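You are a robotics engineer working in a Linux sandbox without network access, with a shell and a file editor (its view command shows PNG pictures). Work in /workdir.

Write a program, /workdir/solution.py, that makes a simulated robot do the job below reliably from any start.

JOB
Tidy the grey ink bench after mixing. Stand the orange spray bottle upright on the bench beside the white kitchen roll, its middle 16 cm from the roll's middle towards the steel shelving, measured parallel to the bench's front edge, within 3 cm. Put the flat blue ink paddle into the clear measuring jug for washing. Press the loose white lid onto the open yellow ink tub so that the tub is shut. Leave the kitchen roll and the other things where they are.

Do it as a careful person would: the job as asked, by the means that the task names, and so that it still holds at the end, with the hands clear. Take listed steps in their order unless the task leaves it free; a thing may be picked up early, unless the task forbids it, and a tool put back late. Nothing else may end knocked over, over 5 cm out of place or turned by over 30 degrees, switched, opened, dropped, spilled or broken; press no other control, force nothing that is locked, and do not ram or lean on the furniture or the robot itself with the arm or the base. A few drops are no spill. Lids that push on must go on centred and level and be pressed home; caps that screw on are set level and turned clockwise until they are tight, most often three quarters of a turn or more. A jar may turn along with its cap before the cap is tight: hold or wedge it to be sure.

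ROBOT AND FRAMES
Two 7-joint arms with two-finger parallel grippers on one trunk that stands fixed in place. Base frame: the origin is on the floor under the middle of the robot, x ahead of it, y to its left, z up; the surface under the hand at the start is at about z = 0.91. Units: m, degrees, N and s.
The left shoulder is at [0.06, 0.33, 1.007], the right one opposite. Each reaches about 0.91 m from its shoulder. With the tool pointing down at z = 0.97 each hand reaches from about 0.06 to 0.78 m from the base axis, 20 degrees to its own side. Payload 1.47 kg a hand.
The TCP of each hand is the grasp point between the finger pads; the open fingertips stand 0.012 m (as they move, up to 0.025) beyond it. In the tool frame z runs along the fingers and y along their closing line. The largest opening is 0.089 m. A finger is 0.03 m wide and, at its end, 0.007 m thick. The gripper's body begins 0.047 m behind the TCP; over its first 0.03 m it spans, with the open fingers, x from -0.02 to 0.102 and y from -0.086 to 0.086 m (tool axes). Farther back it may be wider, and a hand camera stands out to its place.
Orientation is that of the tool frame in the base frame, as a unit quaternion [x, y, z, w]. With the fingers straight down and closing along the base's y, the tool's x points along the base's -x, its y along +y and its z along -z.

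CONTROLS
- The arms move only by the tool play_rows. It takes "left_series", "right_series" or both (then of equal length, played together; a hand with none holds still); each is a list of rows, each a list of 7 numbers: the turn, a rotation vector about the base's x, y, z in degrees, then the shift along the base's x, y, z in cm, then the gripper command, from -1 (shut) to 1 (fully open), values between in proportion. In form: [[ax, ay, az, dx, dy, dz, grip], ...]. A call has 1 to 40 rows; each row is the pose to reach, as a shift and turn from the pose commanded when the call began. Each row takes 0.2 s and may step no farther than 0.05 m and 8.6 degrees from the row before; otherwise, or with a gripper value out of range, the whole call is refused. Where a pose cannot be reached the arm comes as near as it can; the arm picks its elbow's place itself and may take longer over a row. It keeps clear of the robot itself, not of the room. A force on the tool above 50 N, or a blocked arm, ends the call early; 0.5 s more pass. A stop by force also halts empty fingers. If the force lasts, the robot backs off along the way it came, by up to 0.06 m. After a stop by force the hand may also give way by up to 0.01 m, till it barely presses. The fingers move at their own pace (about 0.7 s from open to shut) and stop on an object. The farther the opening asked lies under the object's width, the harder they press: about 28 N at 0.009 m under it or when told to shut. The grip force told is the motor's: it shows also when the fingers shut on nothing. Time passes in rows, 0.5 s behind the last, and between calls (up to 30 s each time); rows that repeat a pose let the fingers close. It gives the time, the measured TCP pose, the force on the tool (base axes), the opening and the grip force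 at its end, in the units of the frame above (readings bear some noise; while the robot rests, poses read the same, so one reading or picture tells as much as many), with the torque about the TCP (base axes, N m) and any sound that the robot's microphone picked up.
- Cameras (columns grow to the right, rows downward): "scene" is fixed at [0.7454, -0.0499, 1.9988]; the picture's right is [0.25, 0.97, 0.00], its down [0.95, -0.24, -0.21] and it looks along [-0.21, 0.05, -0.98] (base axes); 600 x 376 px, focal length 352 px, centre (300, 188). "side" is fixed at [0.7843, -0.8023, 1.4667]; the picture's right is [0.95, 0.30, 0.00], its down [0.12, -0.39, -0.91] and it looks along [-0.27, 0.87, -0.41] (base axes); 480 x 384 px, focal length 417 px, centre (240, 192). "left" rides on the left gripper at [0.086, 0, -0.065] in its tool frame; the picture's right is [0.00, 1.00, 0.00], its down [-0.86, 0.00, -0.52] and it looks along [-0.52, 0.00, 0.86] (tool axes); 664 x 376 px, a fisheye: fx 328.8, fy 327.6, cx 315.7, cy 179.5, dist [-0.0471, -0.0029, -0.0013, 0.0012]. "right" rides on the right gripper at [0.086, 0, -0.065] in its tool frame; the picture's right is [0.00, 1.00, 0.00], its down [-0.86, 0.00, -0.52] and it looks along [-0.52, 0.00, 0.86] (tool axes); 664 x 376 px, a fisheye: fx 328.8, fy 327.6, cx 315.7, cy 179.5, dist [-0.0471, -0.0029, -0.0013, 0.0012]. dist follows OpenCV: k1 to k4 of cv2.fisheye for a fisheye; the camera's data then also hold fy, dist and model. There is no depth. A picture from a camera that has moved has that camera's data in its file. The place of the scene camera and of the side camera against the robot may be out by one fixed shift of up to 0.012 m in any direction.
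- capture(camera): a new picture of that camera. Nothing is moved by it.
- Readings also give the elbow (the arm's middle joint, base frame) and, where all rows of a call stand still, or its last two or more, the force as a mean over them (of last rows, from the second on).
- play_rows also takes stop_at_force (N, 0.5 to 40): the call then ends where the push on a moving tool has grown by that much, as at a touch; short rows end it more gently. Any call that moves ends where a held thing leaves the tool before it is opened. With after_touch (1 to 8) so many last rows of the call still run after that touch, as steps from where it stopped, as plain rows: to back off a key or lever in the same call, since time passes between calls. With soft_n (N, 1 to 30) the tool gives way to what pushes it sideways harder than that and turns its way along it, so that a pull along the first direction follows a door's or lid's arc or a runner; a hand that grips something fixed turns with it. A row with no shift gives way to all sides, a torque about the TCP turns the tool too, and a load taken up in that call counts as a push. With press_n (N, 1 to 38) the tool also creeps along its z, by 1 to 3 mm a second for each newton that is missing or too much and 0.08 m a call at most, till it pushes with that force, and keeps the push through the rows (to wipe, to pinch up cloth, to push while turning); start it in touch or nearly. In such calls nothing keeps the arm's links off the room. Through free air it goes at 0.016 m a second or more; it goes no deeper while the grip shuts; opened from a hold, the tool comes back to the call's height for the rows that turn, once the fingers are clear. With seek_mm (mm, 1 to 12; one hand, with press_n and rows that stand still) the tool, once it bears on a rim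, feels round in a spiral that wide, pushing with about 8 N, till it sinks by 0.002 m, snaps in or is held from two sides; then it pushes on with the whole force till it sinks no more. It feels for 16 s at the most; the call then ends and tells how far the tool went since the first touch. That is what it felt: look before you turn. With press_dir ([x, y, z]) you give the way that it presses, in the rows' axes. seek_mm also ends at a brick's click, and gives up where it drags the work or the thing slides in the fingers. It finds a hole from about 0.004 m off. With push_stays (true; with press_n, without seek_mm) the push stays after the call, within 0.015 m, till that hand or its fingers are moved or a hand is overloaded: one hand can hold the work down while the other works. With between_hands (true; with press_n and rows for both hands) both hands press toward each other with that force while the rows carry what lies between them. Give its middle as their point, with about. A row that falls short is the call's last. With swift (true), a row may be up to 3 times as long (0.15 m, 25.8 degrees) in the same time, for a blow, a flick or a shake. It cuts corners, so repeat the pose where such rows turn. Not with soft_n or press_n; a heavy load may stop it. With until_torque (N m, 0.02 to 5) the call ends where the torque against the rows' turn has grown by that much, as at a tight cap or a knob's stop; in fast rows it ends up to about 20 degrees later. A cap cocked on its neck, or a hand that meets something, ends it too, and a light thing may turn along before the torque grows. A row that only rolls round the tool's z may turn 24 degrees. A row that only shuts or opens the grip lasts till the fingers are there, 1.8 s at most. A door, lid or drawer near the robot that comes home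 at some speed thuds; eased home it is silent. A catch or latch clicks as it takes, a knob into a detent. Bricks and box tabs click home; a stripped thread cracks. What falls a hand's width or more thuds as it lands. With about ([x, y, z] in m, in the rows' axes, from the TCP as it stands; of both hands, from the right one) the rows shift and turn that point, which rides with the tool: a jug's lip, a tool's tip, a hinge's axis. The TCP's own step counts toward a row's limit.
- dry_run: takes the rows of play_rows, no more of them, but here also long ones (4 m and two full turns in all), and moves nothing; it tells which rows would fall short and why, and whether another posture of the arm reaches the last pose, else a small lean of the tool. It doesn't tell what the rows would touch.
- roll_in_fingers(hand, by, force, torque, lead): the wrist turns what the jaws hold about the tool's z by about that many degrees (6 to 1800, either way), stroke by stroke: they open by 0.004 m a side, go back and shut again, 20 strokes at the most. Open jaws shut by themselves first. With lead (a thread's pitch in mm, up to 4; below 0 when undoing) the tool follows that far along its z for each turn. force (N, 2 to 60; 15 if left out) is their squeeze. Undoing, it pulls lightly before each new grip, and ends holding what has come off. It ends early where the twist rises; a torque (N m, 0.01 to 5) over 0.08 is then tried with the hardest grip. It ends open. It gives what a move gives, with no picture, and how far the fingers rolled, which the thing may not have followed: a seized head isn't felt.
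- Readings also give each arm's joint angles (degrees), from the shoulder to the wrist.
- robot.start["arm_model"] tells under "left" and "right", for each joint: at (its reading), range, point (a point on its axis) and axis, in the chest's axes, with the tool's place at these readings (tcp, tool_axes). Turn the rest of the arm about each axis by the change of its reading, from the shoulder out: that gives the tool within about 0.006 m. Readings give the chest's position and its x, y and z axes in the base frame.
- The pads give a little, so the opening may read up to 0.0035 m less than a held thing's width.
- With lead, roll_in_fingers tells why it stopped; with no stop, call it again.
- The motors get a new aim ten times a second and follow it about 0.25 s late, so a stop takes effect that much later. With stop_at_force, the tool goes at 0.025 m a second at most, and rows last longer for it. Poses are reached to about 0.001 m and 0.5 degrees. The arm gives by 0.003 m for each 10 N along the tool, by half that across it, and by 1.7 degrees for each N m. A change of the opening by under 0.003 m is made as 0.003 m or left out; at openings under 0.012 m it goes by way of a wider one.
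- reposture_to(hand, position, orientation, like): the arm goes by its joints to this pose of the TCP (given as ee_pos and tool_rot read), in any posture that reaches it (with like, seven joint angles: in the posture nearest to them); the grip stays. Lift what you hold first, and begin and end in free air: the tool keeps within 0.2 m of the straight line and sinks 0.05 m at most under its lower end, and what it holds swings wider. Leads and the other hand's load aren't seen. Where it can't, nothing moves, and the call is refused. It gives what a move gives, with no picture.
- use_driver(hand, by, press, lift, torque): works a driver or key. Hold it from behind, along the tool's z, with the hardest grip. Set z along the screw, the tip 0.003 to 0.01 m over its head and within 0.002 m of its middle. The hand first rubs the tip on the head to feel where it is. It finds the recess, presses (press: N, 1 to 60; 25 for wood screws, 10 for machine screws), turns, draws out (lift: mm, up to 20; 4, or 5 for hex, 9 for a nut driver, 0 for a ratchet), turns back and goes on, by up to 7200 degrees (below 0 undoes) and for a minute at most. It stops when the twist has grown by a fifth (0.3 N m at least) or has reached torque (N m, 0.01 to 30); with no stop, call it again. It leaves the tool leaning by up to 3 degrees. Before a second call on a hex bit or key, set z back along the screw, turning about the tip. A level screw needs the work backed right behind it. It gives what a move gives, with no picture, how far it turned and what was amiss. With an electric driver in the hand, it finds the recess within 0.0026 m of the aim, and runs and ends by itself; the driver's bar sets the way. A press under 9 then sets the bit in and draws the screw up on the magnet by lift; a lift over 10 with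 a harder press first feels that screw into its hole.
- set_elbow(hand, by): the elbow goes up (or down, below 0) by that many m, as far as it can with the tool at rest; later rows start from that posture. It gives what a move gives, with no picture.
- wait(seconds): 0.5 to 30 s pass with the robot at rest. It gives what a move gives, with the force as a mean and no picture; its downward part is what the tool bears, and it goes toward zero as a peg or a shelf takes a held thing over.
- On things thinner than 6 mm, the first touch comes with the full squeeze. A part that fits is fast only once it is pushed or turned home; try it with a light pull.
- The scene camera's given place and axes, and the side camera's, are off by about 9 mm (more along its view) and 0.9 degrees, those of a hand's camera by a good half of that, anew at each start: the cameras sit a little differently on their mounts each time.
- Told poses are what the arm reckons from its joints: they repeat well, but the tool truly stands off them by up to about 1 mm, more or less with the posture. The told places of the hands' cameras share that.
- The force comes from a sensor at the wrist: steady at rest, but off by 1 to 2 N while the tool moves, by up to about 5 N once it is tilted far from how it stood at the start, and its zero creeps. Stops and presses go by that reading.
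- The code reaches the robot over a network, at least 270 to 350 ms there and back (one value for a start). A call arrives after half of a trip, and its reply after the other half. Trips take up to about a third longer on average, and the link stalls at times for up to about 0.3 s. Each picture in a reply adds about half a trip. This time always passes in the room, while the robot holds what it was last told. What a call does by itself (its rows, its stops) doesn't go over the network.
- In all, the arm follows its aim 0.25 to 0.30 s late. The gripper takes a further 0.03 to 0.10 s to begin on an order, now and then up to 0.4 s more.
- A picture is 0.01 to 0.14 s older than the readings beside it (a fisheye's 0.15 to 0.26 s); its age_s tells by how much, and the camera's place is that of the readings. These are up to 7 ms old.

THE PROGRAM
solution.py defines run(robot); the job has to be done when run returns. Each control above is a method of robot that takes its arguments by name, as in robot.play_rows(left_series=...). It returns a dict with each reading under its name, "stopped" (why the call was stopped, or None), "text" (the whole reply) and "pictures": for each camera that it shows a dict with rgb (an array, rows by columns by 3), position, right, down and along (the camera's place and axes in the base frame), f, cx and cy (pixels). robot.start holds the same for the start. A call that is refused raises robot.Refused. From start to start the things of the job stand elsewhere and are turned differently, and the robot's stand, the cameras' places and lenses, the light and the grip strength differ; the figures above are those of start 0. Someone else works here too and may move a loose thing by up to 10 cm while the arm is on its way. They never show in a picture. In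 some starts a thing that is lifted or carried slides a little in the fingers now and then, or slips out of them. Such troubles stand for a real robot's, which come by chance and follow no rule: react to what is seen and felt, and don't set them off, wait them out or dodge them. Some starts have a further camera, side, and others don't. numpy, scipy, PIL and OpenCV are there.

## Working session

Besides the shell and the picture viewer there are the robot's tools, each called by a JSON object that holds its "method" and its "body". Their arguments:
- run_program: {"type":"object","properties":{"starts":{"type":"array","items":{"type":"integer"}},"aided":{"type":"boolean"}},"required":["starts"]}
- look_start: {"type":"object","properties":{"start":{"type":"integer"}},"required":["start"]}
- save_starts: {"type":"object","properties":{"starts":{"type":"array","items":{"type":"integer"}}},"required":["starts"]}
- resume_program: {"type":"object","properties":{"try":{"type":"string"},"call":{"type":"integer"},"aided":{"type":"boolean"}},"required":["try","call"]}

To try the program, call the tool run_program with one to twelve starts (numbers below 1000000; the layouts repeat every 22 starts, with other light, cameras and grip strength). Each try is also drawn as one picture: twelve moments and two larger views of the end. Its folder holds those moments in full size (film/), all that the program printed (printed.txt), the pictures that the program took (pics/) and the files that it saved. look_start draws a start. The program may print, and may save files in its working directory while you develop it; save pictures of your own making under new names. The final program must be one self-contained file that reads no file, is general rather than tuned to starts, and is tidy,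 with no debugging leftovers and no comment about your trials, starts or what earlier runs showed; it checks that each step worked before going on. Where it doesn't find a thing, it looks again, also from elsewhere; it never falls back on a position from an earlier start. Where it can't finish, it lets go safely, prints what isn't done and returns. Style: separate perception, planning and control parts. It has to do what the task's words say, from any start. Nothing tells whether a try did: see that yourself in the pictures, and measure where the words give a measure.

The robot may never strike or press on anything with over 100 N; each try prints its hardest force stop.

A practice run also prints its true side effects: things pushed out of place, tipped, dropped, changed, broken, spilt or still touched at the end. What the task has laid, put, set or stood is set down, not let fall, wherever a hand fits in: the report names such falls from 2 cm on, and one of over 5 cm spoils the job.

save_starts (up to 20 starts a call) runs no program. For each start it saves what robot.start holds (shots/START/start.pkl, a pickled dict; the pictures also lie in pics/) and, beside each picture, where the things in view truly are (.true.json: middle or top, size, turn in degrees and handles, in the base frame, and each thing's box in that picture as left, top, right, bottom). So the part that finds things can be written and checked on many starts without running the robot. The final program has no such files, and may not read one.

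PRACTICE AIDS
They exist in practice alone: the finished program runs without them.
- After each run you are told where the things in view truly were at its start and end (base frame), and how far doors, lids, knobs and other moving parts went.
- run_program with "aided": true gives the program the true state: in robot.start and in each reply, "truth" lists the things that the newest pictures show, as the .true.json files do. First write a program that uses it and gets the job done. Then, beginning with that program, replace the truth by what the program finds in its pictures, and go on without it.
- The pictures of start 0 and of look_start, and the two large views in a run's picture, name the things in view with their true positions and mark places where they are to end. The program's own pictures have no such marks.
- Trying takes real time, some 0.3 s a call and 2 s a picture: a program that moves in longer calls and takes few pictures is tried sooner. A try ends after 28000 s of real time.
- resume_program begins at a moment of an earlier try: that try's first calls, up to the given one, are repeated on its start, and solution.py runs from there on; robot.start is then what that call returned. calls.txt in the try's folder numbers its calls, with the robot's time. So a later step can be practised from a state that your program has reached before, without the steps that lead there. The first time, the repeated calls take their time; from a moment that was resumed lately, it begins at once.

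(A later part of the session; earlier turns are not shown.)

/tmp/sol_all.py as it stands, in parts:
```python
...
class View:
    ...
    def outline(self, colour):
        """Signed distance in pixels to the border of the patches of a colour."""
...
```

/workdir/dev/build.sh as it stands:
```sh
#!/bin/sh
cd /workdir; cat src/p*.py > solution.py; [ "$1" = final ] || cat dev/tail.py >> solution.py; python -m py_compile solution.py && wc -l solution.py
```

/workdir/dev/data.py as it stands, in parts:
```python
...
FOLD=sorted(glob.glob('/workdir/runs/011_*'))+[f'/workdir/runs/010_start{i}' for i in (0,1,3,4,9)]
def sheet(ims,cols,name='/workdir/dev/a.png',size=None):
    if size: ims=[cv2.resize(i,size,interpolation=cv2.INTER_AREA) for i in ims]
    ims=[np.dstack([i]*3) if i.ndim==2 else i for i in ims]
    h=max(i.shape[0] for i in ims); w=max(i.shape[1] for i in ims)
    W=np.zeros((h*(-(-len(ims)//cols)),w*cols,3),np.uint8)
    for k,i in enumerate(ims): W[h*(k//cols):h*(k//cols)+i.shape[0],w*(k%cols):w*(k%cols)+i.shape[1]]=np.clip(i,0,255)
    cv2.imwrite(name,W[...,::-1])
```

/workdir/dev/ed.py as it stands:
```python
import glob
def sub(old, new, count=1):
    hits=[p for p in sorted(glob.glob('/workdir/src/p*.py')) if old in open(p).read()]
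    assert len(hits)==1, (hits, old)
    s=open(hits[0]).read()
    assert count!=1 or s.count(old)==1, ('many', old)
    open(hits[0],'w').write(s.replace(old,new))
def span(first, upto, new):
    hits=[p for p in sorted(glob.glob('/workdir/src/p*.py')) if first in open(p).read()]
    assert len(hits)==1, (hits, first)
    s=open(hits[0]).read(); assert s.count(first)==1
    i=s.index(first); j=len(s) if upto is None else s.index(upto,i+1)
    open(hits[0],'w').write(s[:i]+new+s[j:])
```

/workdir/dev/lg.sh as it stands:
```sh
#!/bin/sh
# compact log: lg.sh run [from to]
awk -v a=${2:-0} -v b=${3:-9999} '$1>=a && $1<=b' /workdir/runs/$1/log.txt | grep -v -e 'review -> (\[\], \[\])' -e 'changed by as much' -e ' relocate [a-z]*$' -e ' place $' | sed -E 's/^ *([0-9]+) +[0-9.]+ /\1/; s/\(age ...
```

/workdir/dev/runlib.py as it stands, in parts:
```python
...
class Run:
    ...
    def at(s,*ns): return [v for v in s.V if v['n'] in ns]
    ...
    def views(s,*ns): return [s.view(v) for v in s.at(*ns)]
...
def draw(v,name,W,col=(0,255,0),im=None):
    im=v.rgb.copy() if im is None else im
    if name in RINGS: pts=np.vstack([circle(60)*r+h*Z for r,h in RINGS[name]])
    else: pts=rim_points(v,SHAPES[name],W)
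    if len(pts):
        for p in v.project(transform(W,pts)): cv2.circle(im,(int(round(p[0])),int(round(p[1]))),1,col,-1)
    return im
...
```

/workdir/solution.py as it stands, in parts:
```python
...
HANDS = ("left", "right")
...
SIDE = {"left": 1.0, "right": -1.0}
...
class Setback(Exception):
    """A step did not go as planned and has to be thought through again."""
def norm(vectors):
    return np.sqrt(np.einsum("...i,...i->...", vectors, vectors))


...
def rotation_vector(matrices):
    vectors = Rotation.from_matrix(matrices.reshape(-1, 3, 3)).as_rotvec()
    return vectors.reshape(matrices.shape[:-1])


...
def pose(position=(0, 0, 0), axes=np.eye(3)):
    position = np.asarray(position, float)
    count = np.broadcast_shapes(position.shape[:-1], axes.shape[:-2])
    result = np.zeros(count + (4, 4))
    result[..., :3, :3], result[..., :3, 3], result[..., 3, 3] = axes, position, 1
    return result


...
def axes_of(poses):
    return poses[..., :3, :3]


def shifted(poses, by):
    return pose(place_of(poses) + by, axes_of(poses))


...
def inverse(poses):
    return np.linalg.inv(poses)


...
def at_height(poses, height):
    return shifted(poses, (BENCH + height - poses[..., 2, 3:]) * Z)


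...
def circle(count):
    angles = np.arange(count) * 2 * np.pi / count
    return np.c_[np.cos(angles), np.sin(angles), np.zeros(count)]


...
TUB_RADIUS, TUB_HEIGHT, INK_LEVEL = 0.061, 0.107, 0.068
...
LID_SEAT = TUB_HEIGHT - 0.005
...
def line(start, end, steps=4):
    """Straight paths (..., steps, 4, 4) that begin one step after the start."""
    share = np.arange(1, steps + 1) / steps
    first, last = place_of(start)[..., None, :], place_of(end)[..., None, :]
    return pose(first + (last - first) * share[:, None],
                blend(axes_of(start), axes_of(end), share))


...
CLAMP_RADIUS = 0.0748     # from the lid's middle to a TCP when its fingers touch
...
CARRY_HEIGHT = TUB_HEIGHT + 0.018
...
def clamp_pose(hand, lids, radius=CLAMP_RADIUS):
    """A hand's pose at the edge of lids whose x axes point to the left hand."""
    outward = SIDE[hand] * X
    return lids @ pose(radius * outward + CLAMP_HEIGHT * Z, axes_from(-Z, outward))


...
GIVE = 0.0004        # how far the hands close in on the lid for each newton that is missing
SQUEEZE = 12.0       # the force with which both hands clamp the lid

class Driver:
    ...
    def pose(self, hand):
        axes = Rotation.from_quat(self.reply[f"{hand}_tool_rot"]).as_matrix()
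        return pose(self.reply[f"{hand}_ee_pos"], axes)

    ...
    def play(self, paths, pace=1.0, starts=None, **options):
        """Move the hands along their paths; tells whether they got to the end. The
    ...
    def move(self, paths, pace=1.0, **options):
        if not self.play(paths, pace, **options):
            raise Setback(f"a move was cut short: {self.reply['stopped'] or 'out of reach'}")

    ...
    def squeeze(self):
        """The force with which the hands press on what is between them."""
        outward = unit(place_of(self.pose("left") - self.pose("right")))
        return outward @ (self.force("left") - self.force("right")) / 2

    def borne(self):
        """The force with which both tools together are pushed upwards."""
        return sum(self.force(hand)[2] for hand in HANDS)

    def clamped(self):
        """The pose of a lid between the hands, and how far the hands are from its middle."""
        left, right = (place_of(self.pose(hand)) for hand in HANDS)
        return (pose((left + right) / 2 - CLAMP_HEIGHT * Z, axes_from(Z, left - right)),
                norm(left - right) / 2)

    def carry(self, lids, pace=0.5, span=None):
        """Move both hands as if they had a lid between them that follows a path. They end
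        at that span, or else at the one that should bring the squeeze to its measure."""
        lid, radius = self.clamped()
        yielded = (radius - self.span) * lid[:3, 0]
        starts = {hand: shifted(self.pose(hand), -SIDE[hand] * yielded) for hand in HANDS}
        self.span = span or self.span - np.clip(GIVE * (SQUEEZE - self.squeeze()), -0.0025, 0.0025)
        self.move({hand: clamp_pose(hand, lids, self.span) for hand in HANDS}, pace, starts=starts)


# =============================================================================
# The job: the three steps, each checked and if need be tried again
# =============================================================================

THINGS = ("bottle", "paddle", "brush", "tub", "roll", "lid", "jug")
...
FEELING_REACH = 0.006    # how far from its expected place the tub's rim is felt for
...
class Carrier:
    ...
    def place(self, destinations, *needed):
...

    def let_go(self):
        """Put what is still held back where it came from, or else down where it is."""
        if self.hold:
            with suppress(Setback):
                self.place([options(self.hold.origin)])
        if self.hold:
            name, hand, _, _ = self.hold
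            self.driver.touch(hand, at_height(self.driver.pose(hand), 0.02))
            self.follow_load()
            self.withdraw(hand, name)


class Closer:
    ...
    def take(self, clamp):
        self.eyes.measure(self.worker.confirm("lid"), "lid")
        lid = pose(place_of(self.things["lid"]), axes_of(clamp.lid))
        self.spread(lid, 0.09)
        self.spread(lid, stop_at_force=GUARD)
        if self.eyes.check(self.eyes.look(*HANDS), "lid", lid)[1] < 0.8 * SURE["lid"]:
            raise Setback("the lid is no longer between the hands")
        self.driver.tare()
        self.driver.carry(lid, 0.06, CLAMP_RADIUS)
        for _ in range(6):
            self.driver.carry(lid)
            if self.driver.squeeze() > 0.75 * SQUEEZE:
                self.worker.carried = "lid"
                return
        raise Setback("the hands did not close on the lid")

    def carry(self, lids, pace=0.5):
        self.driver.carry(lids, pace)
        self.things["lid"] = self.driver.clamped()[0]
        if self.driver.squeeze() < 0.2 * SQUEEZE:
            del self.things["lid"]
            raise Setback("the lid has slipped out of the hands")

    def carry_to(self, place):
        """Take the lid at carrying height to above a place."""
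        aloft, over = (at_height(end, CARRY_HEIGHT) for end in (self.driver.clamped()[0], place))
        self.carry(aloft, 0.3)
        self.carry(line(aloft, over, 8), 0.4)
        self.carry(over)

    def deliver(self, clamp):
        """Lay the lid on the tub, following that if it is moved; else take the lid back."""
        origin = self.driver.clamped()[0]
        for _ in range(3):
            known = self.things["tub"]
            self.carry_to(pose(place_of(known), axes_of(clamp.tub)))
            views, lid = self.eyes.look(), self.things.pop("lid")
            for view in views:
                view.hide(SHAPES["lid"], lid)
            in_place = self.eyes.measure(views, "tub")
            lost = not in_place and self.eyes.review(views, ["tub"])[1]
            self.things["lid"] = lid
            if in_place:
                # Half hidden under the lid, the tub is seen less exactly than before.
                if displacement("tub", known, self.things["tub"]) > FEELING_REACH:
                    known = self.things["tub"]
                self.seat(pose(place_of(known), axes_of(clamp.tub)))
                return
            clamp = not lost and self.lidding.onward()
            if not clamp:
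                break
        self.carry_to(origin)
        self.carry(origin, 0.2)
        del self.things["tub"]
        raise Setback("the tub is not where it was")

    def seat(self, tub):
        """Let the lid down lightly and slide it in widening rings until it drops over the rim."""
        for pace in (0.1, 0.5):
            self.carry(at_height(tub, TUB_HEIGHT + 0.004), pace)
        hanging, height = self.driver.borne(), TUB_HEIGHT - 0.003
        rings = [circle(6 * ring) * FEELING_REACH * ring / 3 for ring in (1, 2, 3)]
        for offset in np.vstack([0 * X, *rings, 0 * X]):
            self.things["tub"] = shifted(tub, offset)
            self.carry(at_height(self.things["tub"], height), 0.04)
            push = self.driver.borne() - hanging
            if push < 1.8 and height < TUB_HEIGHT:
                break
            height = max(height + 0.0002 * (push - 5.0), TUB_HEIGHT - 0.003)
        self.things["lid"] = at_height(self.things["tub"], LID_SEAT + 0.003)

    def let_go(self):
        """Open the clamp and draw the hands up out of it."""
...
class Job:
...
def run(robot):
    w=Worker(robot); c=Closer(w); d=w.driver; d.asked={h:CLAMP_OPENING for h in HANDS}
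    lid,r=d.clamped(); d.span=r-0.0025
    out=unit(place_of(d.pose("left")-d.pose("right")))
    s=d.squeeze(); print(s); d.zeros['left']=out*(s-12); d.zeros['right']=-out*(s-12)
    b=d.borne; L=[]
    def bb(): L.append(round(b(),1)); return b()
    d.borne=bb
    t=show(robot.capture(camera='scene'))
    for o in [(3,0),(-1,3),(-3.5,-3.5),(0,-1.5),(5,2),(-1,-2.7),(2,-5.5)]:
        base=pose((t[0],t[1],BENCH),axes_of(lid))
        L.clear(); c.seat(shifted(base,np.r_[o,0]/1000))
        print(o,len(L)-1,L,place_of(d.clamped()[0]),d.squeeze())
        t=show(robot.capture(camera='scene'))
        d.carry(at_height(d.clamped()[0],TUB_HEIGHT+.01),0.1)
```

```bash
cd /workdir; cat > /tmp/e2.py <<'EOF'
import sys; sys.path.insert(0,'/workdir/dev')
from ed import *
span('''    def seat(self, tub):''','''    def let_go(self):
        """Open the clamp''','''    def seat(self, tub):
        """Let the lid down lightly, here and there in widening rings, until it no longer
        catches on the rim but sinks over it."""
        for pace in (0.1, 0.5):
            self.carry(at_height(tub, TUB_HEIGHT + 0.003), pace)
        hanging = self.driver.borne()
        self.carry(at_height(tub, TUB_HEIGHT - 0.003), 0.04)
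        rings = [circle(6 * ring) * FEELING_REACH * ring / 3 for ring in (1, 2, 3)]
        for step in np.diff(np.vstack([0 * X, *rings, 0 * X]), axis=0):
            if self.driver.borne() - hanging < 2.0:
                break
            self.driver.hop(step, 0.004)
        self.things["tub"] = at_height(self.driver.clamped()[0], 0.0)
        self.things["lid"] = at_height(self.things["tub"], LID_SEAT + 0.003)

''')
sub('''        self.move({hand: clamp_pose(hand, lids, self.span) for hand in HANDS}, pace, starts=starts)
''','''        self.move({hand: clamp_pose(hand, lids, self.span) for hand in HANDS}, pace, starts=starts)

    def hop(self, step, height):
        """Move both hands up, a step sideways and down again, keeping their loads as they are."""
        shifts = np.array([height * Z, height * Z + step, step])
        self.move({hand: shifted(self.pose(hand), shifts) for hand in HANDS}, 0.05)
''')
EOF
python /tmp/e2.py; sed -n '/^np.set_printoptions/,$p' solution.py | sed 's/round(b(),1)/float(round(b(),1))/' > /tmp/t.py; cat src/p*.py /tmp/t.py > solution.py
```

```text
(no output)
```

{"method": "resume_program", "body": {"try": "015_start5", "call": 194, "aided": true}}

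```text
start 5: the program ran to its end; ended at 764 s after 133 calls; force stops 0; side effects: yellow ink/cap is still touched; picture: runs/019_start5/film.png
truly, at the start (base frame, m): small spray bottle middle [0.767, 0.163, 0.932], turned 91.0 degrees; ink bench worktop top [0.588, 0.1, 0.91], turned -90.0 degrees; blue ink paddle middle [0.34, 0.253, 0.916], turned 95.0 degrees; measuring jug middle [0.631, -0.103, 0.982], turned -70.0 degrees; yellow ink tub middle [0.389, -0.09, 0.964], turned -125.0 degrees; yellow ink tub lid middle [0.45, 0.223, 0.915], turned 90.0 degrees; sponge middle [0.5, -0.32, 0.926]
truly, at the end (base frame, m): small spray bottle middle [0.583, 0.328, 1.022], turned 152.0 degrees; ink bench worktop top [0.588, 0.1, 0.91], turned -90.0 degrees; blue ink paddle middle [0.65, -0.089, 1.021], turned 179.0 degrees; measuring jug middle [0.631, -0.103, 0.982], turned -70.0 degrees; yellow ink tub middle [0.388, -0.09, 0.964], turned -125.0 degrees; yellow ink tub lid middle [0.386, -0.095, 1.033], turned 74.0 degrees; sponge middle [0.5, -0.32, 0.926]; mixing cup middle [0.4, -0.45, 0.955], turned 90.0 degrees; scrubbing brush middle [0.609, 0.139, 0.952], turned 89.0 degrees; mixing cup middle [0.55, -0.45, 0.955], turned 90.0 degrees; kitchen scale tare button middle [0.725, -0.314, 0.929], slid to -0.0 (shut 0.0, open 0.002); small spray bottle trigger middle [0.61, 0.314, 1.09], turned to -0.0 degrees (shut 0.0, open 20.0)
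truly, parts that move: kitchen scale tare button slides from 0 (shut) to 2 (open) mm: -0 at the start, -0 to -0 on the way, -0 at the end; small spray bottle trigger turns from 0 (shut) to 20 (open) degrees: -0 at the start, -0 to -0 on the way, -0 at the end
12.03082652200049
    [([0.389, -0.09, 0.964], 0), ([0.389, -0.09, 1.041], 1)]
(3, 0) 5 [0.3, 5.1, 5.4, 5.3, 4.0, 0.0] [ 0.3896 -0.0901  1.0142] 11.322353124407107
    [([0.389, -0.09, 0.964], 0), ([0.39, -0.09, 1.02], 1)]
(-1, 3) 37 [-0.1, 4.3, 3.0, 3.4, 3.9, 3.8, 2.8, 3.4, 4.1, 3.7, 2.8, 3.0, 2.5, 2.5, 3.4, 3.4, 2.8, 3.7, 2.2, 3.2, 3.2, 3.9, 3.9, 3.3, 2.9, 2.3, 2.9, 3.5, 3.0, 2.9, 4.0, 3.0, 3.3, 4.2, 2.6, 2.9, 2.6, 2.5] [ 0.3885 -0.087   1.0153] 11.842887239144986
    [([0.389, -0.09, 0.964], 0), ([0.388, -0.087, 1.021], 1)]
(-3.5, -3.5) 10 [0.3, 4.0, 4.9, 3.5, 2.8, 5.1, 3.4, 3.3, 3.5, 3.5, 0.5] [ 0.388 -0.09   1.015] 10.895545380627713
    [([0.389, -0.09, 0.964], 0), ([0.388, -0.09, 1.021], 0)]
(0, -1.5) 4 [-0.1, 2.9, 3.8, 4.4, 0.1] [ 0.3879 -0.09    1.0141] 11.53294297977955
    [([0.388, -0.09, 0.964], 0), ([0.388, -0.09, 1.02], 0)]
(5, 2) 30 [-0.1, 4.2, 4.6, 4.3, 4.0, 4.2, 3.5, 5.3, 3.9, 4.9, 4.3, 3.3, 3.3, 2.5, 4.0, 3.6, 3.0, 3.6, 4.7, 3.6, 4.5, 4.0, 4.7, 3.8, 4.8, 4.4, 3.5, 4.1, 3.2, 3.6, 0.7] [ 0.3874 -0.0898  1.0139] 13.108721478795074
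    [([0.388, -0.09, 0.964], 0), ([0.387, -0.09, 1.02], 1)]
(-1, -2.7) 3 [0.6, 3.8, 3.7, 2.4] [ 0.3878 -0.091   1.0145] 11.866730929975953
    [([0.388, -0.09, 0.964], 0), ([0.388, -0.091, 1.021], 1)]
(2, -5.5) 14 [0.5, 4.4, 4.5, 4.3, 3.3, 2.8, 6.0, 4.8, 5.3, 3.3, 4.9, 4.0, 4.3, 3.6, 2.4] [ 0.3863 -0.0955  1.0151] 12.748381397004604
    [([0.388, -0.09, 0.964], 0), ([0.386, -0.096, 1.022], 0)]
```

```bash
cd /workdir; cat > /tmp/e3.py <<'EOF'
import sys; sys.path.insert(0,'/workdir/dev')
from ed import *
sub('''        self.carry(at_height(tub, TUB_HEIGHT - 0.003), 0.04)
        rings = [circle(6 * ring) * FEELING_REACH * ring / 3 for ring in (1, 2, 3)]''','''        self.carry(at_height(tub, TUB_HEIGHT - 0.0038), 0.04)
        rings = [circle(6 * ring) * FEELING_REACH * ring / 4 for ring in (1, 2, 3, 4)]''')
sub("self.driver.hop(step, 0.004)","self.driver.hop(step, 0.005)")
sub("self.move({hand: shifted(self.pose(hand), shifts) for hand in HANDS}, 0.05)","self.move({hand: shifted(self.pose(hand), shifts) for hand in HANDS}, 0.065)")
EOF
python /tmp/e3.py; cat src/p*.py /tmp/t.py > solution.py
```

```text
(no output)
```

{"method": "resume_program", "body": {"try": "015_start5", "call": 194, "aided": true}}

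```text
start 5: the program crashed; ended at 529 s after 26 calls; force stops 0; side effects: yellow ink/cap is still touched; picture: runs/020_start5/film.png
truly, at the start (base frame, m): small spray bottle middle [0.767, 0.163, 0.932], turned 91.0 degrees; ink bench worktop top [0.588, 0.1, 0.91], turned -90.0 degrees; blue ink paddle middle [0.34, 0.253, 0.916], turned 95.0 degrees; measuring jug middle [0.631, -0.103, 0.982], turned -70.0 degrees; yellow ink tub middle [0.389, -0.09, 0.964], turned -125.0 degrees; yellow ink tub lid middle [0.45, 0.223, 0.915], turned 90.0 degrees; sponge middle [0.5, -0.32, 0.926]
truly, at the end (base frame, m): small spray bottle middle [0.583, 0.328, 1.022], turned 152.0 degrees; ink bench worktop top [0.588, 0.1, 0.91], turned -90.0 degrees; blue ink paddle middle [0.65, -0.089, 1.021], turned 179.0 degrees; measuring jug middle [0.631, -0.103, 0.982], turned -70.0 degrees; yellow ink tub middle [0.389, -0.09, 0.964], turned -125.0 degrees; yellow ink tub lid middle [0.389, -0.086, 1.034], turned 74.0 degrees; sponge middle [0.5, -0.32, 0.926]; scrubbing brush middle [0.609, 0.139, 0.952], turned 89.0 degrees; mixing cup middle [0.4, -0.45, 0.955], turned 90.0 degrees; mixing cup middle [0.55, -0.45, 0.955], turned 90.0 degrees; kitchen scale tare button middle [0.725, -0.314, 0.929], slid to -0.0 (shut 0.0, open 0.002); small spray bottle trigger middle [0.61, 0.314, 1.09], turned to -0.0 degrees (shut 0.0, open 20.0)
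truly, parts that move: kitchen scale tare button slides from 0 (shut) to 2 (open) mm: -0 at the start, -0 to -0 on the way, -0 at the end; small spray bottle trigger turns from 0 (shut) to 20 (open) degrees: -0 at the start, -0 to -0 on the way, -0 at the end
12.03082652200049
    [([0.389, -0.09, 0.964], 0), ([0.389, -0.09, 1.041], 1)]
(3, 0) 14 [0.3, 6.9, 7.0, 5.7, 4.6, 3.6, 4.3, 6.3, 6.5, 5.9, 5.0, 5.5, 5.1, 4.4, 0.3] [ 0.3887 -0.09    1.0135] 11.328114437120083
    [([0.389, -0.09, 0.964], 0), ([0.389, -0.09, 1.019], 1)]
(-1, 3) 3 [0.4, 4.7, 4.3, 0.5] [ 0.3883 -0.0858  1.0139] 11.327067242603285
    [([0.389, -0.09, 0.964], 0), ([0.388, -0.086, 1.021], 1)]
Traceback (most recent call last):
  File "solution.py", line 2121, in run
    d.carry(at_height(d.clamped()[0],TUB_HEIGHT+.01),0.1)
    ~~~~~~~^^^^^^^^^^^^^^^^^^^^^^^^^^^^^^^^^^^^^^^^^^^^^^
  File "solution.py", line 1634, in carry
    self.move({hand: clamp_pose(hand, lids, self.span) for hand in HANDS}, pace, starts=starts)
    ~~~~~~~~~^^^^^^^^^^^^^^^^^^^^^^^^^^^^^^^^^^^^^^^^^^^^^^^^^^^^^^^^^^^^^^^^^^^^^^^^^^^^^^^^^^
  File "solution.py", line 1590, in move
    raise Setback(f"a move was cut short: {self.reply['stopped'] or 'out of reach'}")
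<run_path>.Setback: a move was cut short: stopped in row 4 (left hand): the held thing left the tool; the commanded pose is now the measured one
```

```bash
cd /workdir; cat > /tmp/e4.py <<'EOF'
import sys; sys.path.insert(0,'/workdir/dev')
from ed import *
span('''    def carry(self, lids, pace=0.5, span=None):''',None,'''    def carry(self, goal, pace=0.5, span=None):
        """Move both hands as if they took a lid straight to a goal; tells whether they got
        there. They end at that span, or else at the one that should give the right squeeze."""
        lid, radius = self.clamped()
        yielded = (radius - self.span) * lid[:3, 0]
        starts = {hand: shifted(self.pose(hand), -SIDE[hand] * yielded) for hand in HANDS}
        self.span = span or self.span - np.clip(GIVE * (SQUEEZE - self.squeeze()), -0.0025, 0.0025)
        lids = line(lid, goal, 1 + int(norm(rotation_vector(axes_of(inverse(lid) @ goal))) / 0.1))
        arrived = self.play({hand: clamp_pose(hand, lids, self.span) for hand in HANDS}, pace, starts)
        if self.reply["stopped"]:
            self.span = self.clamped()[1]
        return arrived
''')
sub("SQUEEZE = 12.0 ","SQUEEZE = 17.0 ")
span('''        self.driver.carry(lid, 0.06, CLAMP_RADIUS)''','''    def deliver(self, clamp):''','''        self.driver.carry(lid, 0.06, CLAMP_RADIUS)
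        self.worker.carried = "lid"
        self.tighten()

    def tighten(self):
        """Close in on the lid until the hands squeeze it firmly."""
        for _ in range(7):
            self.things["lid"] = self.driver.clamped()[0]
            if self.driver.squeeze() > 0.75 * SQUEEZE:
                return
            self.driver.carry(self.things["lid"])
        del self.things["lid"]
        raise Setback("the hands do not hold the lid")

    def carry(self, goal, pace):
        for _ in range(3):
            arrived = self.driver.carry(goal, pace)
            self.tighten()
            if arrived:
                return
        raise Setback("the lid cannot be carried on")

    def carry_to(self, place):
        """Take the lid at carrying height to above a place."""
        self.carry(at_height(self.driver.clamped()[0], CARRY_HEIGHT), 0.3)
        self.carry(at_height(place, CARRY_HEIGHT), 0.4)

''')
span('''    def seat(self, tub):''','''    def let_go(self):
        """Open the clamp''','''    def seat(self, tub):
        """Let the lid down lightly, here and there in widening rings, until it no longer
        catches on the rim but sinks over it."""
        rings = [circle(6 * ring) * FEELING_REACH * ring / 4 for ring in (1, 2, 3, 4)]
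        any(self.sinks(shifted(tub, offset)) for offset in np.vstack([0 * X, *rings, 0 * X]))
        self.things["lid"] = at_height(self.things["lid"], LID_SEAT + 0.003)

    def sinks(self, place):
        self.carry(at_height(place, TUB_HEIGHT + 0.004), 0.1)
        hanging = self.driver.borne()
        for depth in (0.003, 0.0045):
            self.carry(at_height(place, TUB_HEIGHT - depth), 0.05)
            if self.driver.borne() - hanging > 2.0:
                return False
        return True

''')
EOF
python /tmp/e4.py; sed -i 's/s-12/s-12.0/g' /tmp/t.py; sed -i 's/    t=show(robot.capture(camera=.scene.))\n    for/XX/' /tmp/t.py; python - <<'EOF'
s=open('/tmp/t.py').read()
s=s.replace("    for o in [","    c.tighten(); c.carry(lid,.1)\n    for o in [").replace("print(o,len(L)-1,L,","print(o,np.round(np.diff(L),1).tolist(),").replace("d.carry(at_height","c.carry(at_height")
s=s.replace("    def bb(): L.append(float(round(b(),1))); return b()","    def bb(): L.append(float(round(b(),1))); return b()").replace("np.round(np.diff(L),1).tolist()","L")
open('/tmp/t.py','w').write(s)
EOF
cat src/p*.py /tmp/t.py > solution.py
```

```text
(no output)
```

{"method": "resume_program", "body": {"try": "015_start5", "call": 194, "aided": true}}

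```text
start 5: the program ran to its end; ended at 1046 s after 393 calls; force stops 0; side effects: yellow ink/cap is still touched; picture: runs/021_start5/film.png
truly, at the start (base frame, m): small spray bottle middle [0.767, 0.163, 0.932], turned 91.0 degrees; ink bench worktop top [0.588, 0.1, 0.91], turned -90.0 degrees; blue ink paddle middle [0.34, 0.253, 0.916], turned 95.0 degrees; measuring jug middle [0.631, -0.103, 0.982], turned -70.0 degrees; yellow ink tub middle [0.389, -0.09, 0.964], turned -125.0 degrees; yellow ink tub lid middle [0.45, 0.223, 0.915], turned 90.0 degrees; sponge middle [0.5, -0.32, 0.926]
truly, at the end (base frame, m): small spray bottle middle [0.583, 0.328, 1.022], turned 152.0 degrees; ink bench worktop top [0.588, 0.1, 0.91], turned -90.0 degrees; blue ink paddle middle [0.65, -0.089, 1.021], turned 179.0 degrees; measuring jug middle [0.631, -0.103, 0.982], turned -70.0 degrees; yellow ink tub middle [0.387, -0.093, 0.964], turned -126.0 degrees; yellow ink tub lid middle [0.387, -0.093, 1.035], turned 73.0 degrees; sponge middle [0.5, -0.32, 0.926]; mixing cup middle [0.4, -0.45, 0.955], turned 90.0 degrees; scrubbing brush middle [0.609, 0.139, 0.952], turned 89.0 degrees; mixing cup middle [0.55, -0.45, 0.955], turned 90.0 degrees; kitchen scale tare button middle [0.725, -0.314, 0.929], slid to -0.0 (shut 0.0, open 0.002); small spray bottle trigger middle [0.61, 0.314, 1.09], turned to -0.0 degrees (shut 0.0, open 20.0)
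truly, parts that move: kitchen scale tare button slides from 0 (shut) to 2 (open) mm: -0 at the start, -0 to -0 on the way, -0 at the end; small spray bottle trigger turns from 0 (shut) to 20 (open) degrees: -0 at the start, -0 to -0 on the way, -0 at the end
4], 0), ([0.389, -0.09, 1.018], 1)]
(-1, 3) [0.2, 5.4, 0.4, 3.7, 0.1, 4.7, -0.4, 4.7, 0.2, 4.0, 0.2, 4.7, 0.0, 3.9, -0.2, 6.2, 0.2, 4.2, 0.1, 5.9, 0.1, 5.0, 0.1, 5.5, 0.3, 4.8, 0.1, 6.2, -0.6, 4.4, -0.1, 4.9, -0.1, 0.4, 0.5] [ 0.3884 -0.0898  1.0122] 17.081762222635298
    [([0.389, -0.09, 0.964], 0), ([0.388, -0.09, 1.018], 0)]
(-3.5, -3.5) [0.4, 4.5, -0.2, 5.2, 0.1, 3.8, 0.0, 5.8, 0.2, 4.9, 0.0, 6.2, -0.1, 4.3, 0.6, 4.0, 0.7, 3.1, 0.5, 0.9, 0.1] [ 0.3867 -0.0911  1.0122] 16.829564919498115
    [([0.387, -0.091, 0.964], 0), ([0.387, -0.091, 1.018], 1)]
(0, -1.5) [-0.1, 2.4, 0.2, 4.6, 0.9, 4.5, 0.2, 3.0, 0.1, 4.7, -0.1, 3.9, 0.1, 3.6, 0.0, 4.6, 0.3, 5.5, -0.1, 3.9, 0.9, 2.0, 7.7, 0.0, 0.3, 0.4] [ 0.3855 -0.0903  1.0125] 17.413447303023556
    [([0.386, -0.091, 0.964], 0), ([0.385, -0.09, 1.019], 0)]
(5, 2) [0.2, 6.3, 0.4, 3.1, 0.5, 4.7, 0.2, 1.3, 9.3, 0.0, 2.4, 0.0, 2.0, 8.8, 0.6, 2.8, 0.4, 1.7, 8.7, 0.0, 3.1, 0.1, 2.1, 9.1, 0.2, 2.4, 0.1, 2.2, 0.1, 1.7, 8.3, 0.0, 2.4, 0.9, 1.6, 6.9, 0.6, 1.5, 6.6, 0.4, 2.2, 8.3, 0.0, 3.0, -0.1, 2.1, 0.6, 3.4, 0.4, 1.5, 6.6, 0.4, 1.8, 9.8, 0.0, 2.2, 0.4, 1.2, 6.2, 0.2, 1.6, 7.2, 0.7, 2.8, -0.2, 1.1, 4.5, 0.1, 3.2, -0.3, 1.2, 5.8, 0.3, 0.7, 4.6, 0.9, 0.3, 5.8, 0.2, 1.8, 7.3, 0.5, 2.4, 6.9, 0.4, 1.6, 6.8, 0.1, 1.3, 8.2, 0.2, 0.8, 7.1, 0.3, 1.7, 7.1, 0.1, 1.6, 8.2, -0.1, 2.0, 0.2, 0.3, 6.8, 0.5, 0.9, 5.2, 0.0, 1.0, 8.6, 0.7, 0.5, 5.9, -0.1, 2.3, -0.3, 1.6, 6.4, 0.4, 3.8, 0.8, 1.2, 6.4, 0.5, 2.4, 5.6, 0.2, 1.7, 5.4, 0.3, 1.7, 4.2, 0.5, 1.2, 3.5, 0.3, 1.7, 3.6, 0.5, 0.5, 4.0, 0.3, 1.3,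 4.4, 0.3, 2.0, 6.1, 0.4, 3.0, 0.2, 2.9, 0.0, 2.5, 0.3, 0.8, 7.2, 0.4, 2.2, 8.4, 0.2, 3.1, 0.3, 1.4, 6.5] [ 0.3911 -0.0893  1.0141] 18.081837424442433
    [([0.387, -0.091, 0.964], 0), ([0.391, -0.089, 1.022], 0)]
(-1, -2.7) [0.2, 1.9, 7.6, 0.2, 1.9, 8.1, -0.2, 2.3, 0.2, 2.4, 0.4, 2.0, 6.5, 0.1, 2.4, 0.1, 1.5, 6.3, 0.4, 2.2, 7.2, 0.2, 1.3, 5.5, 0.0, 0.9, 0.2] [ 0.3871 -0.0912  1.0123] 16.00758121623851
    [([0.387, -0.091, 0.964], 0), ([0.387, -0.092, 1.02], 0)]
(2, -5.5) [0.1, 1.7, 5.6, 0.1, 1.8, 6.6, 0.8, 1.9, 6.2, -0.1, 1.1, 7.5, 0.2, 2.2, 6.0, 0.3, 1.9, 5.7, 0.9, 2.6, 6.3, 0.3, 1.0, 6.3, 0.3, 3.4, 0.3, 0.9, 5.4, 0.2, 1.8, 7.0, -0.1, 1.7, 4.7, -0.1, 2.3, -0.1, 1.8, 4.9, 0.5, 1.3, 5.0, 0.5, 1.7, 6.7, 0.3, 2.6, 0.4, 2.0, 6.0, 0.9, 0.9, 6.4, 0.3, 2.9, 0.4, 1.1, 6.8, -0.1, 1.1, 5.5, 0.5, 0.7, 5.1, 1.2, 1.1, 5.0, 0.3, 1.4, 3.7, 0.3, 1.0, 0.4] [ 0.3869 -0.0925  1.0124] 17.123485396805446
    [([0.387, -0.093, 0.964], 0), ([0.387, -0.092, 1.02], 1)]
```

```bash
cd /workdir; grep -h "measure -> tub" runs/01[2-5]*/log.txt | awk '{print $6,$7,$13,$14,$15}' | tr '\n' ';'; echo; grep -h "measure -> \(bottle\|paddle\|lid\)" runs/01[45]*/log.txt | awk '{print $5,$6,int($7*10)/10}' | sort | uniq -c | tr '\n' ';'; echo; dev/lg.sh 015_start11 | head -40; dev/lg.sh 015_start9 | head -70
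```

```text
True 0.69 err[0.5, 0.3, -0.5](age0);True 0.62 err[0.9, 0.3, -0.5](age0);True 0.72 err[0.2, -0.3, -0.5](age0);True 0.68 err[3.0, 0.0, -0.5](age0);True 0.71 err[1.8, 0.7, -0.5](age0);True 0.63 err[-2.0, 0.2, -0.5](age0);True 0.6 err[-2.7, -0.9, -0.5](age0);True 0.65 err[1.0, -2.7, -0.5](age0);True 0.6 err[3.5, -2.9, -0.5](age0);True 0.6 err[-1.5, 1.1, -0.5](age0);True 0.62 err[-2.2, 1.1, -0.5](age0);True 0.64 err[1.4, -2.2, -0.5](age0);True 0.65 err[-2.5, 0.4, -0.5](age0);True 0.64 err[0.7, -1.2, -0.5](age0);True 0.61 err[-5.3, -0.4, -0.5](age0);True 0.69 err[-3.1, 1.4, -0.5](age0);True 0.65 err[-3.7, -0.3, -0.5](age0);True 0.67 err[-2.3, -0.7, -0.5](age0);True 0.64 err[-1.8, -1.4, -0.5](age0);True 0.65 err[1.6, -2.4, -0.5](age0);True 0.64 err[4.2, 1.8, -0.5](age0);True 0.64 err[1.2, 0.5, -0.5](age0);True 0.64 err[3.4, -0.8, -0.5](age0);True 0.69 err[0.9, 0.3, -0.5](age0);
      8 bottle False 0.3;     10 bottle False 0.4;      5 bottle False 0.5;     15 bottle True 0.5;      8 bottle True 0.6;      9 bottle True 0.7;     42 bottle True 0.8;    100 bottle True 0.9;     12 bottle True 1;      1 lid False 0.5;      4 lid False 0.6;      5 lid True 0.5;     30 lid True 0.6;     44 lid True 0.7;     34 lid True 0.8;      6 lid True 0.9;      1 paddle False 0.3;      4 paddle True 0.7;      4 paddle True 0.8;     46 paddle True 0.9;     21 paddle True 1;
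0 tour 
20 find bottle err[1.2,2.6,0.2] paddle err[-0.7,1.1,-0.5] brush err[-2.9,2.2,0.0] tub err[1.0,1.3,-0.5] roll err[-0.8,1.0,0.0] lid err[-1.3,0.7,-0.2] jug err[0.2,0.4,0.0]
20 pick bottle
20  plan left c22.1 (.085 .000 .000) tilt30.0 cam+1 
25  m bottle True 0.88 (.704 .078 .942) yaw1 el-5 err[-0.5,2.1,0.2] 
27  m bottle True 0.93 (.704 .078 .942) yaw1 el-5 err[-0.4,1.9,0.2] 
29  m bottle True 0.92 (.704 .078 .942) yaw1 el-5 err[-0.6,1.8,0.2] 
30  grip left .0788 
34  seen bottle (.085 .000 .001) tilt30.0 cam+1 was (.085 .000 -.000) tilt30.2 cam+1 cert 0.95 err[0.1,2.0,0.1] w.0788 tt 95 
39  seen bottle (.084 -.000 .001) tilt29.7 cam+1 was (.085 .000 .001) tilt30.0 cam+1 cert 0.94 err[0.4,2.0,0.1] w.0788 tt 95 
39  lower (.532 .318 .942) yaw-17 el-5
42   touch True dz 0.3 F[-0.6  0.1 -2.6] [-1,4,4,127,12,25,-24] 
45   seen bottle (.084 .000 .000) tilt29.4 cam+1 was (.084 -.000 .001) tilt29.7 cam+1 cert 0.94 err[1.0,2.1,0.3] w.0788 tt 95 
54  m bottle True 0.95 (.532 .317 .942) yaw-16 el-5 err[0.4,2.1,0.2] 
55 pick bottle
55  plan left c4.8 (.085 .000 .003) tilt-15.0 cam+1 
60  m bottle True 0.86 (.532 .318 .942) yaw-17 el-5 err[0.0,2.2,0.2] 
62  m bottle True 0.56 (.528 .316 .942) yaw-15 el-5 err[-2.4,2.3,0.2] 
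64  m bottle False 0.42 (.528 .316 .942) yaw-15 el-5 err[-2.4,2.3,0.2] 
65  pick SETBACK the bottle is no longer before the fingers
72  m bottle True 0.94 (.532 .317 .942) yaw-16 el-5 err[0.8,1.8,0.2] 
73 pick bottle
73  plan left c4.8 (.085 .000 .003) tilt-15.0 cam+1 
78  m bottle True 0.84 (.532 .318 .942) yaw-17 el-5 err[0.2,2.2,0.2] 
80  m bottle False 0.49 (.532 .318 .942) yaw-17 el-5 err[0.2,2.2,0.2] 
81     ! play_rows {'left hand out of reach,approached as far as the arm can': 'row 10 (row 10: the arm is stretched; short by .005 m and 0.0 degrees)'}
81  pick SETBACK the bottle is no longer before the fingers
88  m bottle True 0.94 (.532 .317 .942) yaw-16 el-5 err[1.0,1.8,0.2] 
89 pick bottle
89  plan left c4.8 (.085 .000 .003) tilt-15.0 cam+1 
94  m bottle True 0.83 (.531 .318 .942) yaw-16 el-5 err[0.0,2.3,0.2] 
96  m bottle False 0.53 (.531 .318 .942) yaw-16 el-5 err[0.0,2.3,0.2] 
97     ! play_rows {'left hand out of reach,approached as far as the arm can': 'row 10 (row 10: the arm is stretched; short by .004 m and 0.0 degrees)'}
97  pick SETBACK the bottle is no longer before the fingers
104  m bottle True 0.9 (.532 .317 .942) yaw-16 el-5 err[0.7,2.0,0.2] 
105 pick bottle
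105  plan left c4.8 (.085 .000 .003) tilt-15.0 cam+1 
110  m bottle True 0.84 (.532 .317 .942) yaw-16 el-5 err[0.2,2.2,0.2] 
112  m bottle True 0.57 (.529 .320 .942) yaw-17 el-5 err[-3.3,3.7,0.2] 
114  m bottle False 0.36 (.529 .320 .942) yaw-17 el-5 err[-3.3,3.7,0.2] 
0 tour 
20 find bottle err[0.9,1.5,0.2] paddle err[-0.6,-0.7,-0.5] brush err[-3.6,-0.3,0.0] tub err[-0.5,0.9,-0.5] roll err[-0.3,-0.8,0.0] lid err[-0.8,-0.5,-0.2] jug err[-0.5,-0
20 pick bottle
20  plan SETBACK neither hand can take the bottle
20  pick SETBACK neither hand can take the bottle
26  m bottle True 0.98 (.755 .082 .942) yaw2 el-5 err[0.2,1.3,0.2] 
27 pick bottle
27  plan left c66.8 (.085 .000 -.005) tilt40.0 cam+1 
32  m bottle True 0.96 (.756 .082 .942) yaw2 el-5 err[0.8,1.2,0.2] 
34  m bottle True 0.98 (.756 .082 .942) yaw1 el-5 err[1.1,1.1,0.2] 
36  m bottle True 0.92 (.756 .082 .942) yaw1 el-5 err[0.9,0.8,0.2] 
37  grip left .0788 
38     ! play_rows {'stopped': 'stopped in row 6 (left hand): the held thing left the tool
39  place SETBACK the bottle has slipped out of the fingers
44 find bottle err[1.3,1.0,0.2] 
50  m bottle True 0.96 (.754 .091 .942) yaw-1 el-5 err[1.1,1.0,0.2] 
51 pick bottle
51  plan SETBACK neither hand can take the bottle
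51  pick SETBACK neither hand can take the bottle
57  m bottle True 0.97 (.754 .090 .942) yaw-1 el-5 err[0.5,0.9,0.2] 
58 pick bottle
58  plan left c41.3 (.085 .000 -.005) tilt40.0 cam+1 
64  m bottle True 0.96 (.755 .090 .942) yaw-1 el-5 err[1.7,0.5,0.2] 
66  m bottle True 0.99 (.755 .090 .942) yaw-1 el-5 err[1.6,0.6,0.2] 
68  m bottle True 0.92 (.754 .090 .942) yaw-1 el-5 err[1.3,0.5,0.2] 
69  grip left .0788 
73  seen bottle (.085 -.002 -.004) tilt39.6 cam+1 was (.085 .000 -.004) tilt39.9 cam+1 cert 0.97 err[1.1,0.3,-0.4] w.0788 tt 95 
74     ! play_rows {'stopped': 'stopped in row 6 (left hand): the held thing left the tool
74     joints off by 87 left [25,42,-8,46,-6,64,23] [36,-9,0,134,-18,22,28]
74  place SETBACK a move was cut short: stopped in row 6 (left hand): the held thing left the tool
80 find bottle err[1.0,0.8,0.2] 
86  m bottle True 0.97 (.742 .139 .942) yaw-20 el-5 err[1.2,0.6,0.2] 
88 pick bottle
88  plan SETBACK neither hand can take the bottle
88  pick SETBACK neither hand can take the bottle
94  m bottle True 0.97 (.742 .138 .942) yaw-20 el-5 err[1.0,0.5,0.2] 
95 pick bottle
95  plan SETBACK neither hand can take the bottle
95  pick SETBACK neither hand can take the bottle
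101  m bottle True 0.97 (.742 .139 .942) yaw-20 el-5 err[1.0,1.0,0.2] 
102 pick bottle
102  plan SETBACK neither hand can take the bottle
102  pick SETBACK neither hand can take the bottle
108  m bottle True 0.97 (.742 .139 .942) yaw-20 el-5 err[0.8,1.4,0.2] 
109 pick bottle
109  plan left c34.0 (.085 .000 .000) tilt35.0 cam+1 
115  review ([brush],[]) {bot: 0.99,pad: 0.97,bru: 0.76,tub: 0.83,rol: 0.72,lid: 0.75,jug: 0.37} 
121   m brush True 0.72 (.641 .037 .910) yaw128 el0 err[-2.5,-1.2,0.0] 
123  pick SETBACK the brush is not where it was
130  m bottle True 0.97 (.742 .138 .942) yaw-20 el-5 err[0.9,0.6,0.2] 
131 pick paddle
131  plan left c6.7 (-.105 -.000 .024) tilt15.0 cam-1 
137  m paddle True 0.94 (.520 .364 .915) yaw-81 el0 err[0.3,-1.0,-0.5] 
139  m paddle True 0.93 (.521 .363 .915) yaw-81 el0 err[1.3,-1.8,-0.5] 
141  m paddle True 0.94 (.521 .363 .915) yaw-81 el0 err[1.4,-2.2,-0.5] 
142  grip left .0220 
143     ! play_rows {'stopped': 'stopped in row 8 (left hand): the held thing left the tool
144  place SETBACK the paddle has slipped out of the fingers
149 find paddle err[-1.0,-0.8,-0.5] 
155  m paddle True 0.93 (.505 .362 .915) yaw-71 el0 err[-0.9,-0.7,-0.5] 
156 pick paddle
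156  plan left c8.1 (-.089 -.000 .024) tilt15.0 cam-1 
162  m paddle True 0.91 (.506 .362 .915) yaw-72 el0 err[0.4,-1.1,-0.5] 
164  m paddle True 0.92 (.507 .361 .915) yaw-71 el0 err[1.1,-1.5,-0.5] 
166  m paddle True 0.91 (.507 .361 .915) yaw-71 el0 err[1.3,-1.8,-0.5] 
167  grip left .0220 
168     ! play_rows {'stopped': 'stopped in row 6 (left hand): the held thing left the tool
169  place SETBACK the paddle has slipped out of the fingers
174 find paddle err[-0.7,-1.1,-0.5] 
180  m paddle True 0.91 (.505 .366 .915) yaw-71 el0 err[-1.5,1.1,-0.5] 
```

```bash
cd /workdir/dev; ./build.sh; cat > /tmp/v.py <<'EOF'
import sys; sys.path.insert(0,'/workdir/dev')
from runlib import *
r=Run('015_start11'); ims=[]
for v in r.views(62,64,114):
    W=r.at(60)[-1]['things']['bottle']
    ims.append(draw(v,'bottle',W)); m=np.uint8(v.outline('orange')<0)*200
    ims.append(draw(v,'bottle',W,im=np.dstack([m,m,np.uint8(m*0+120*(1-v.clear))]).copy()))
sheet(ims,2)
EOF
python /tmp/v.py
```

```text
2208 solution.py
```

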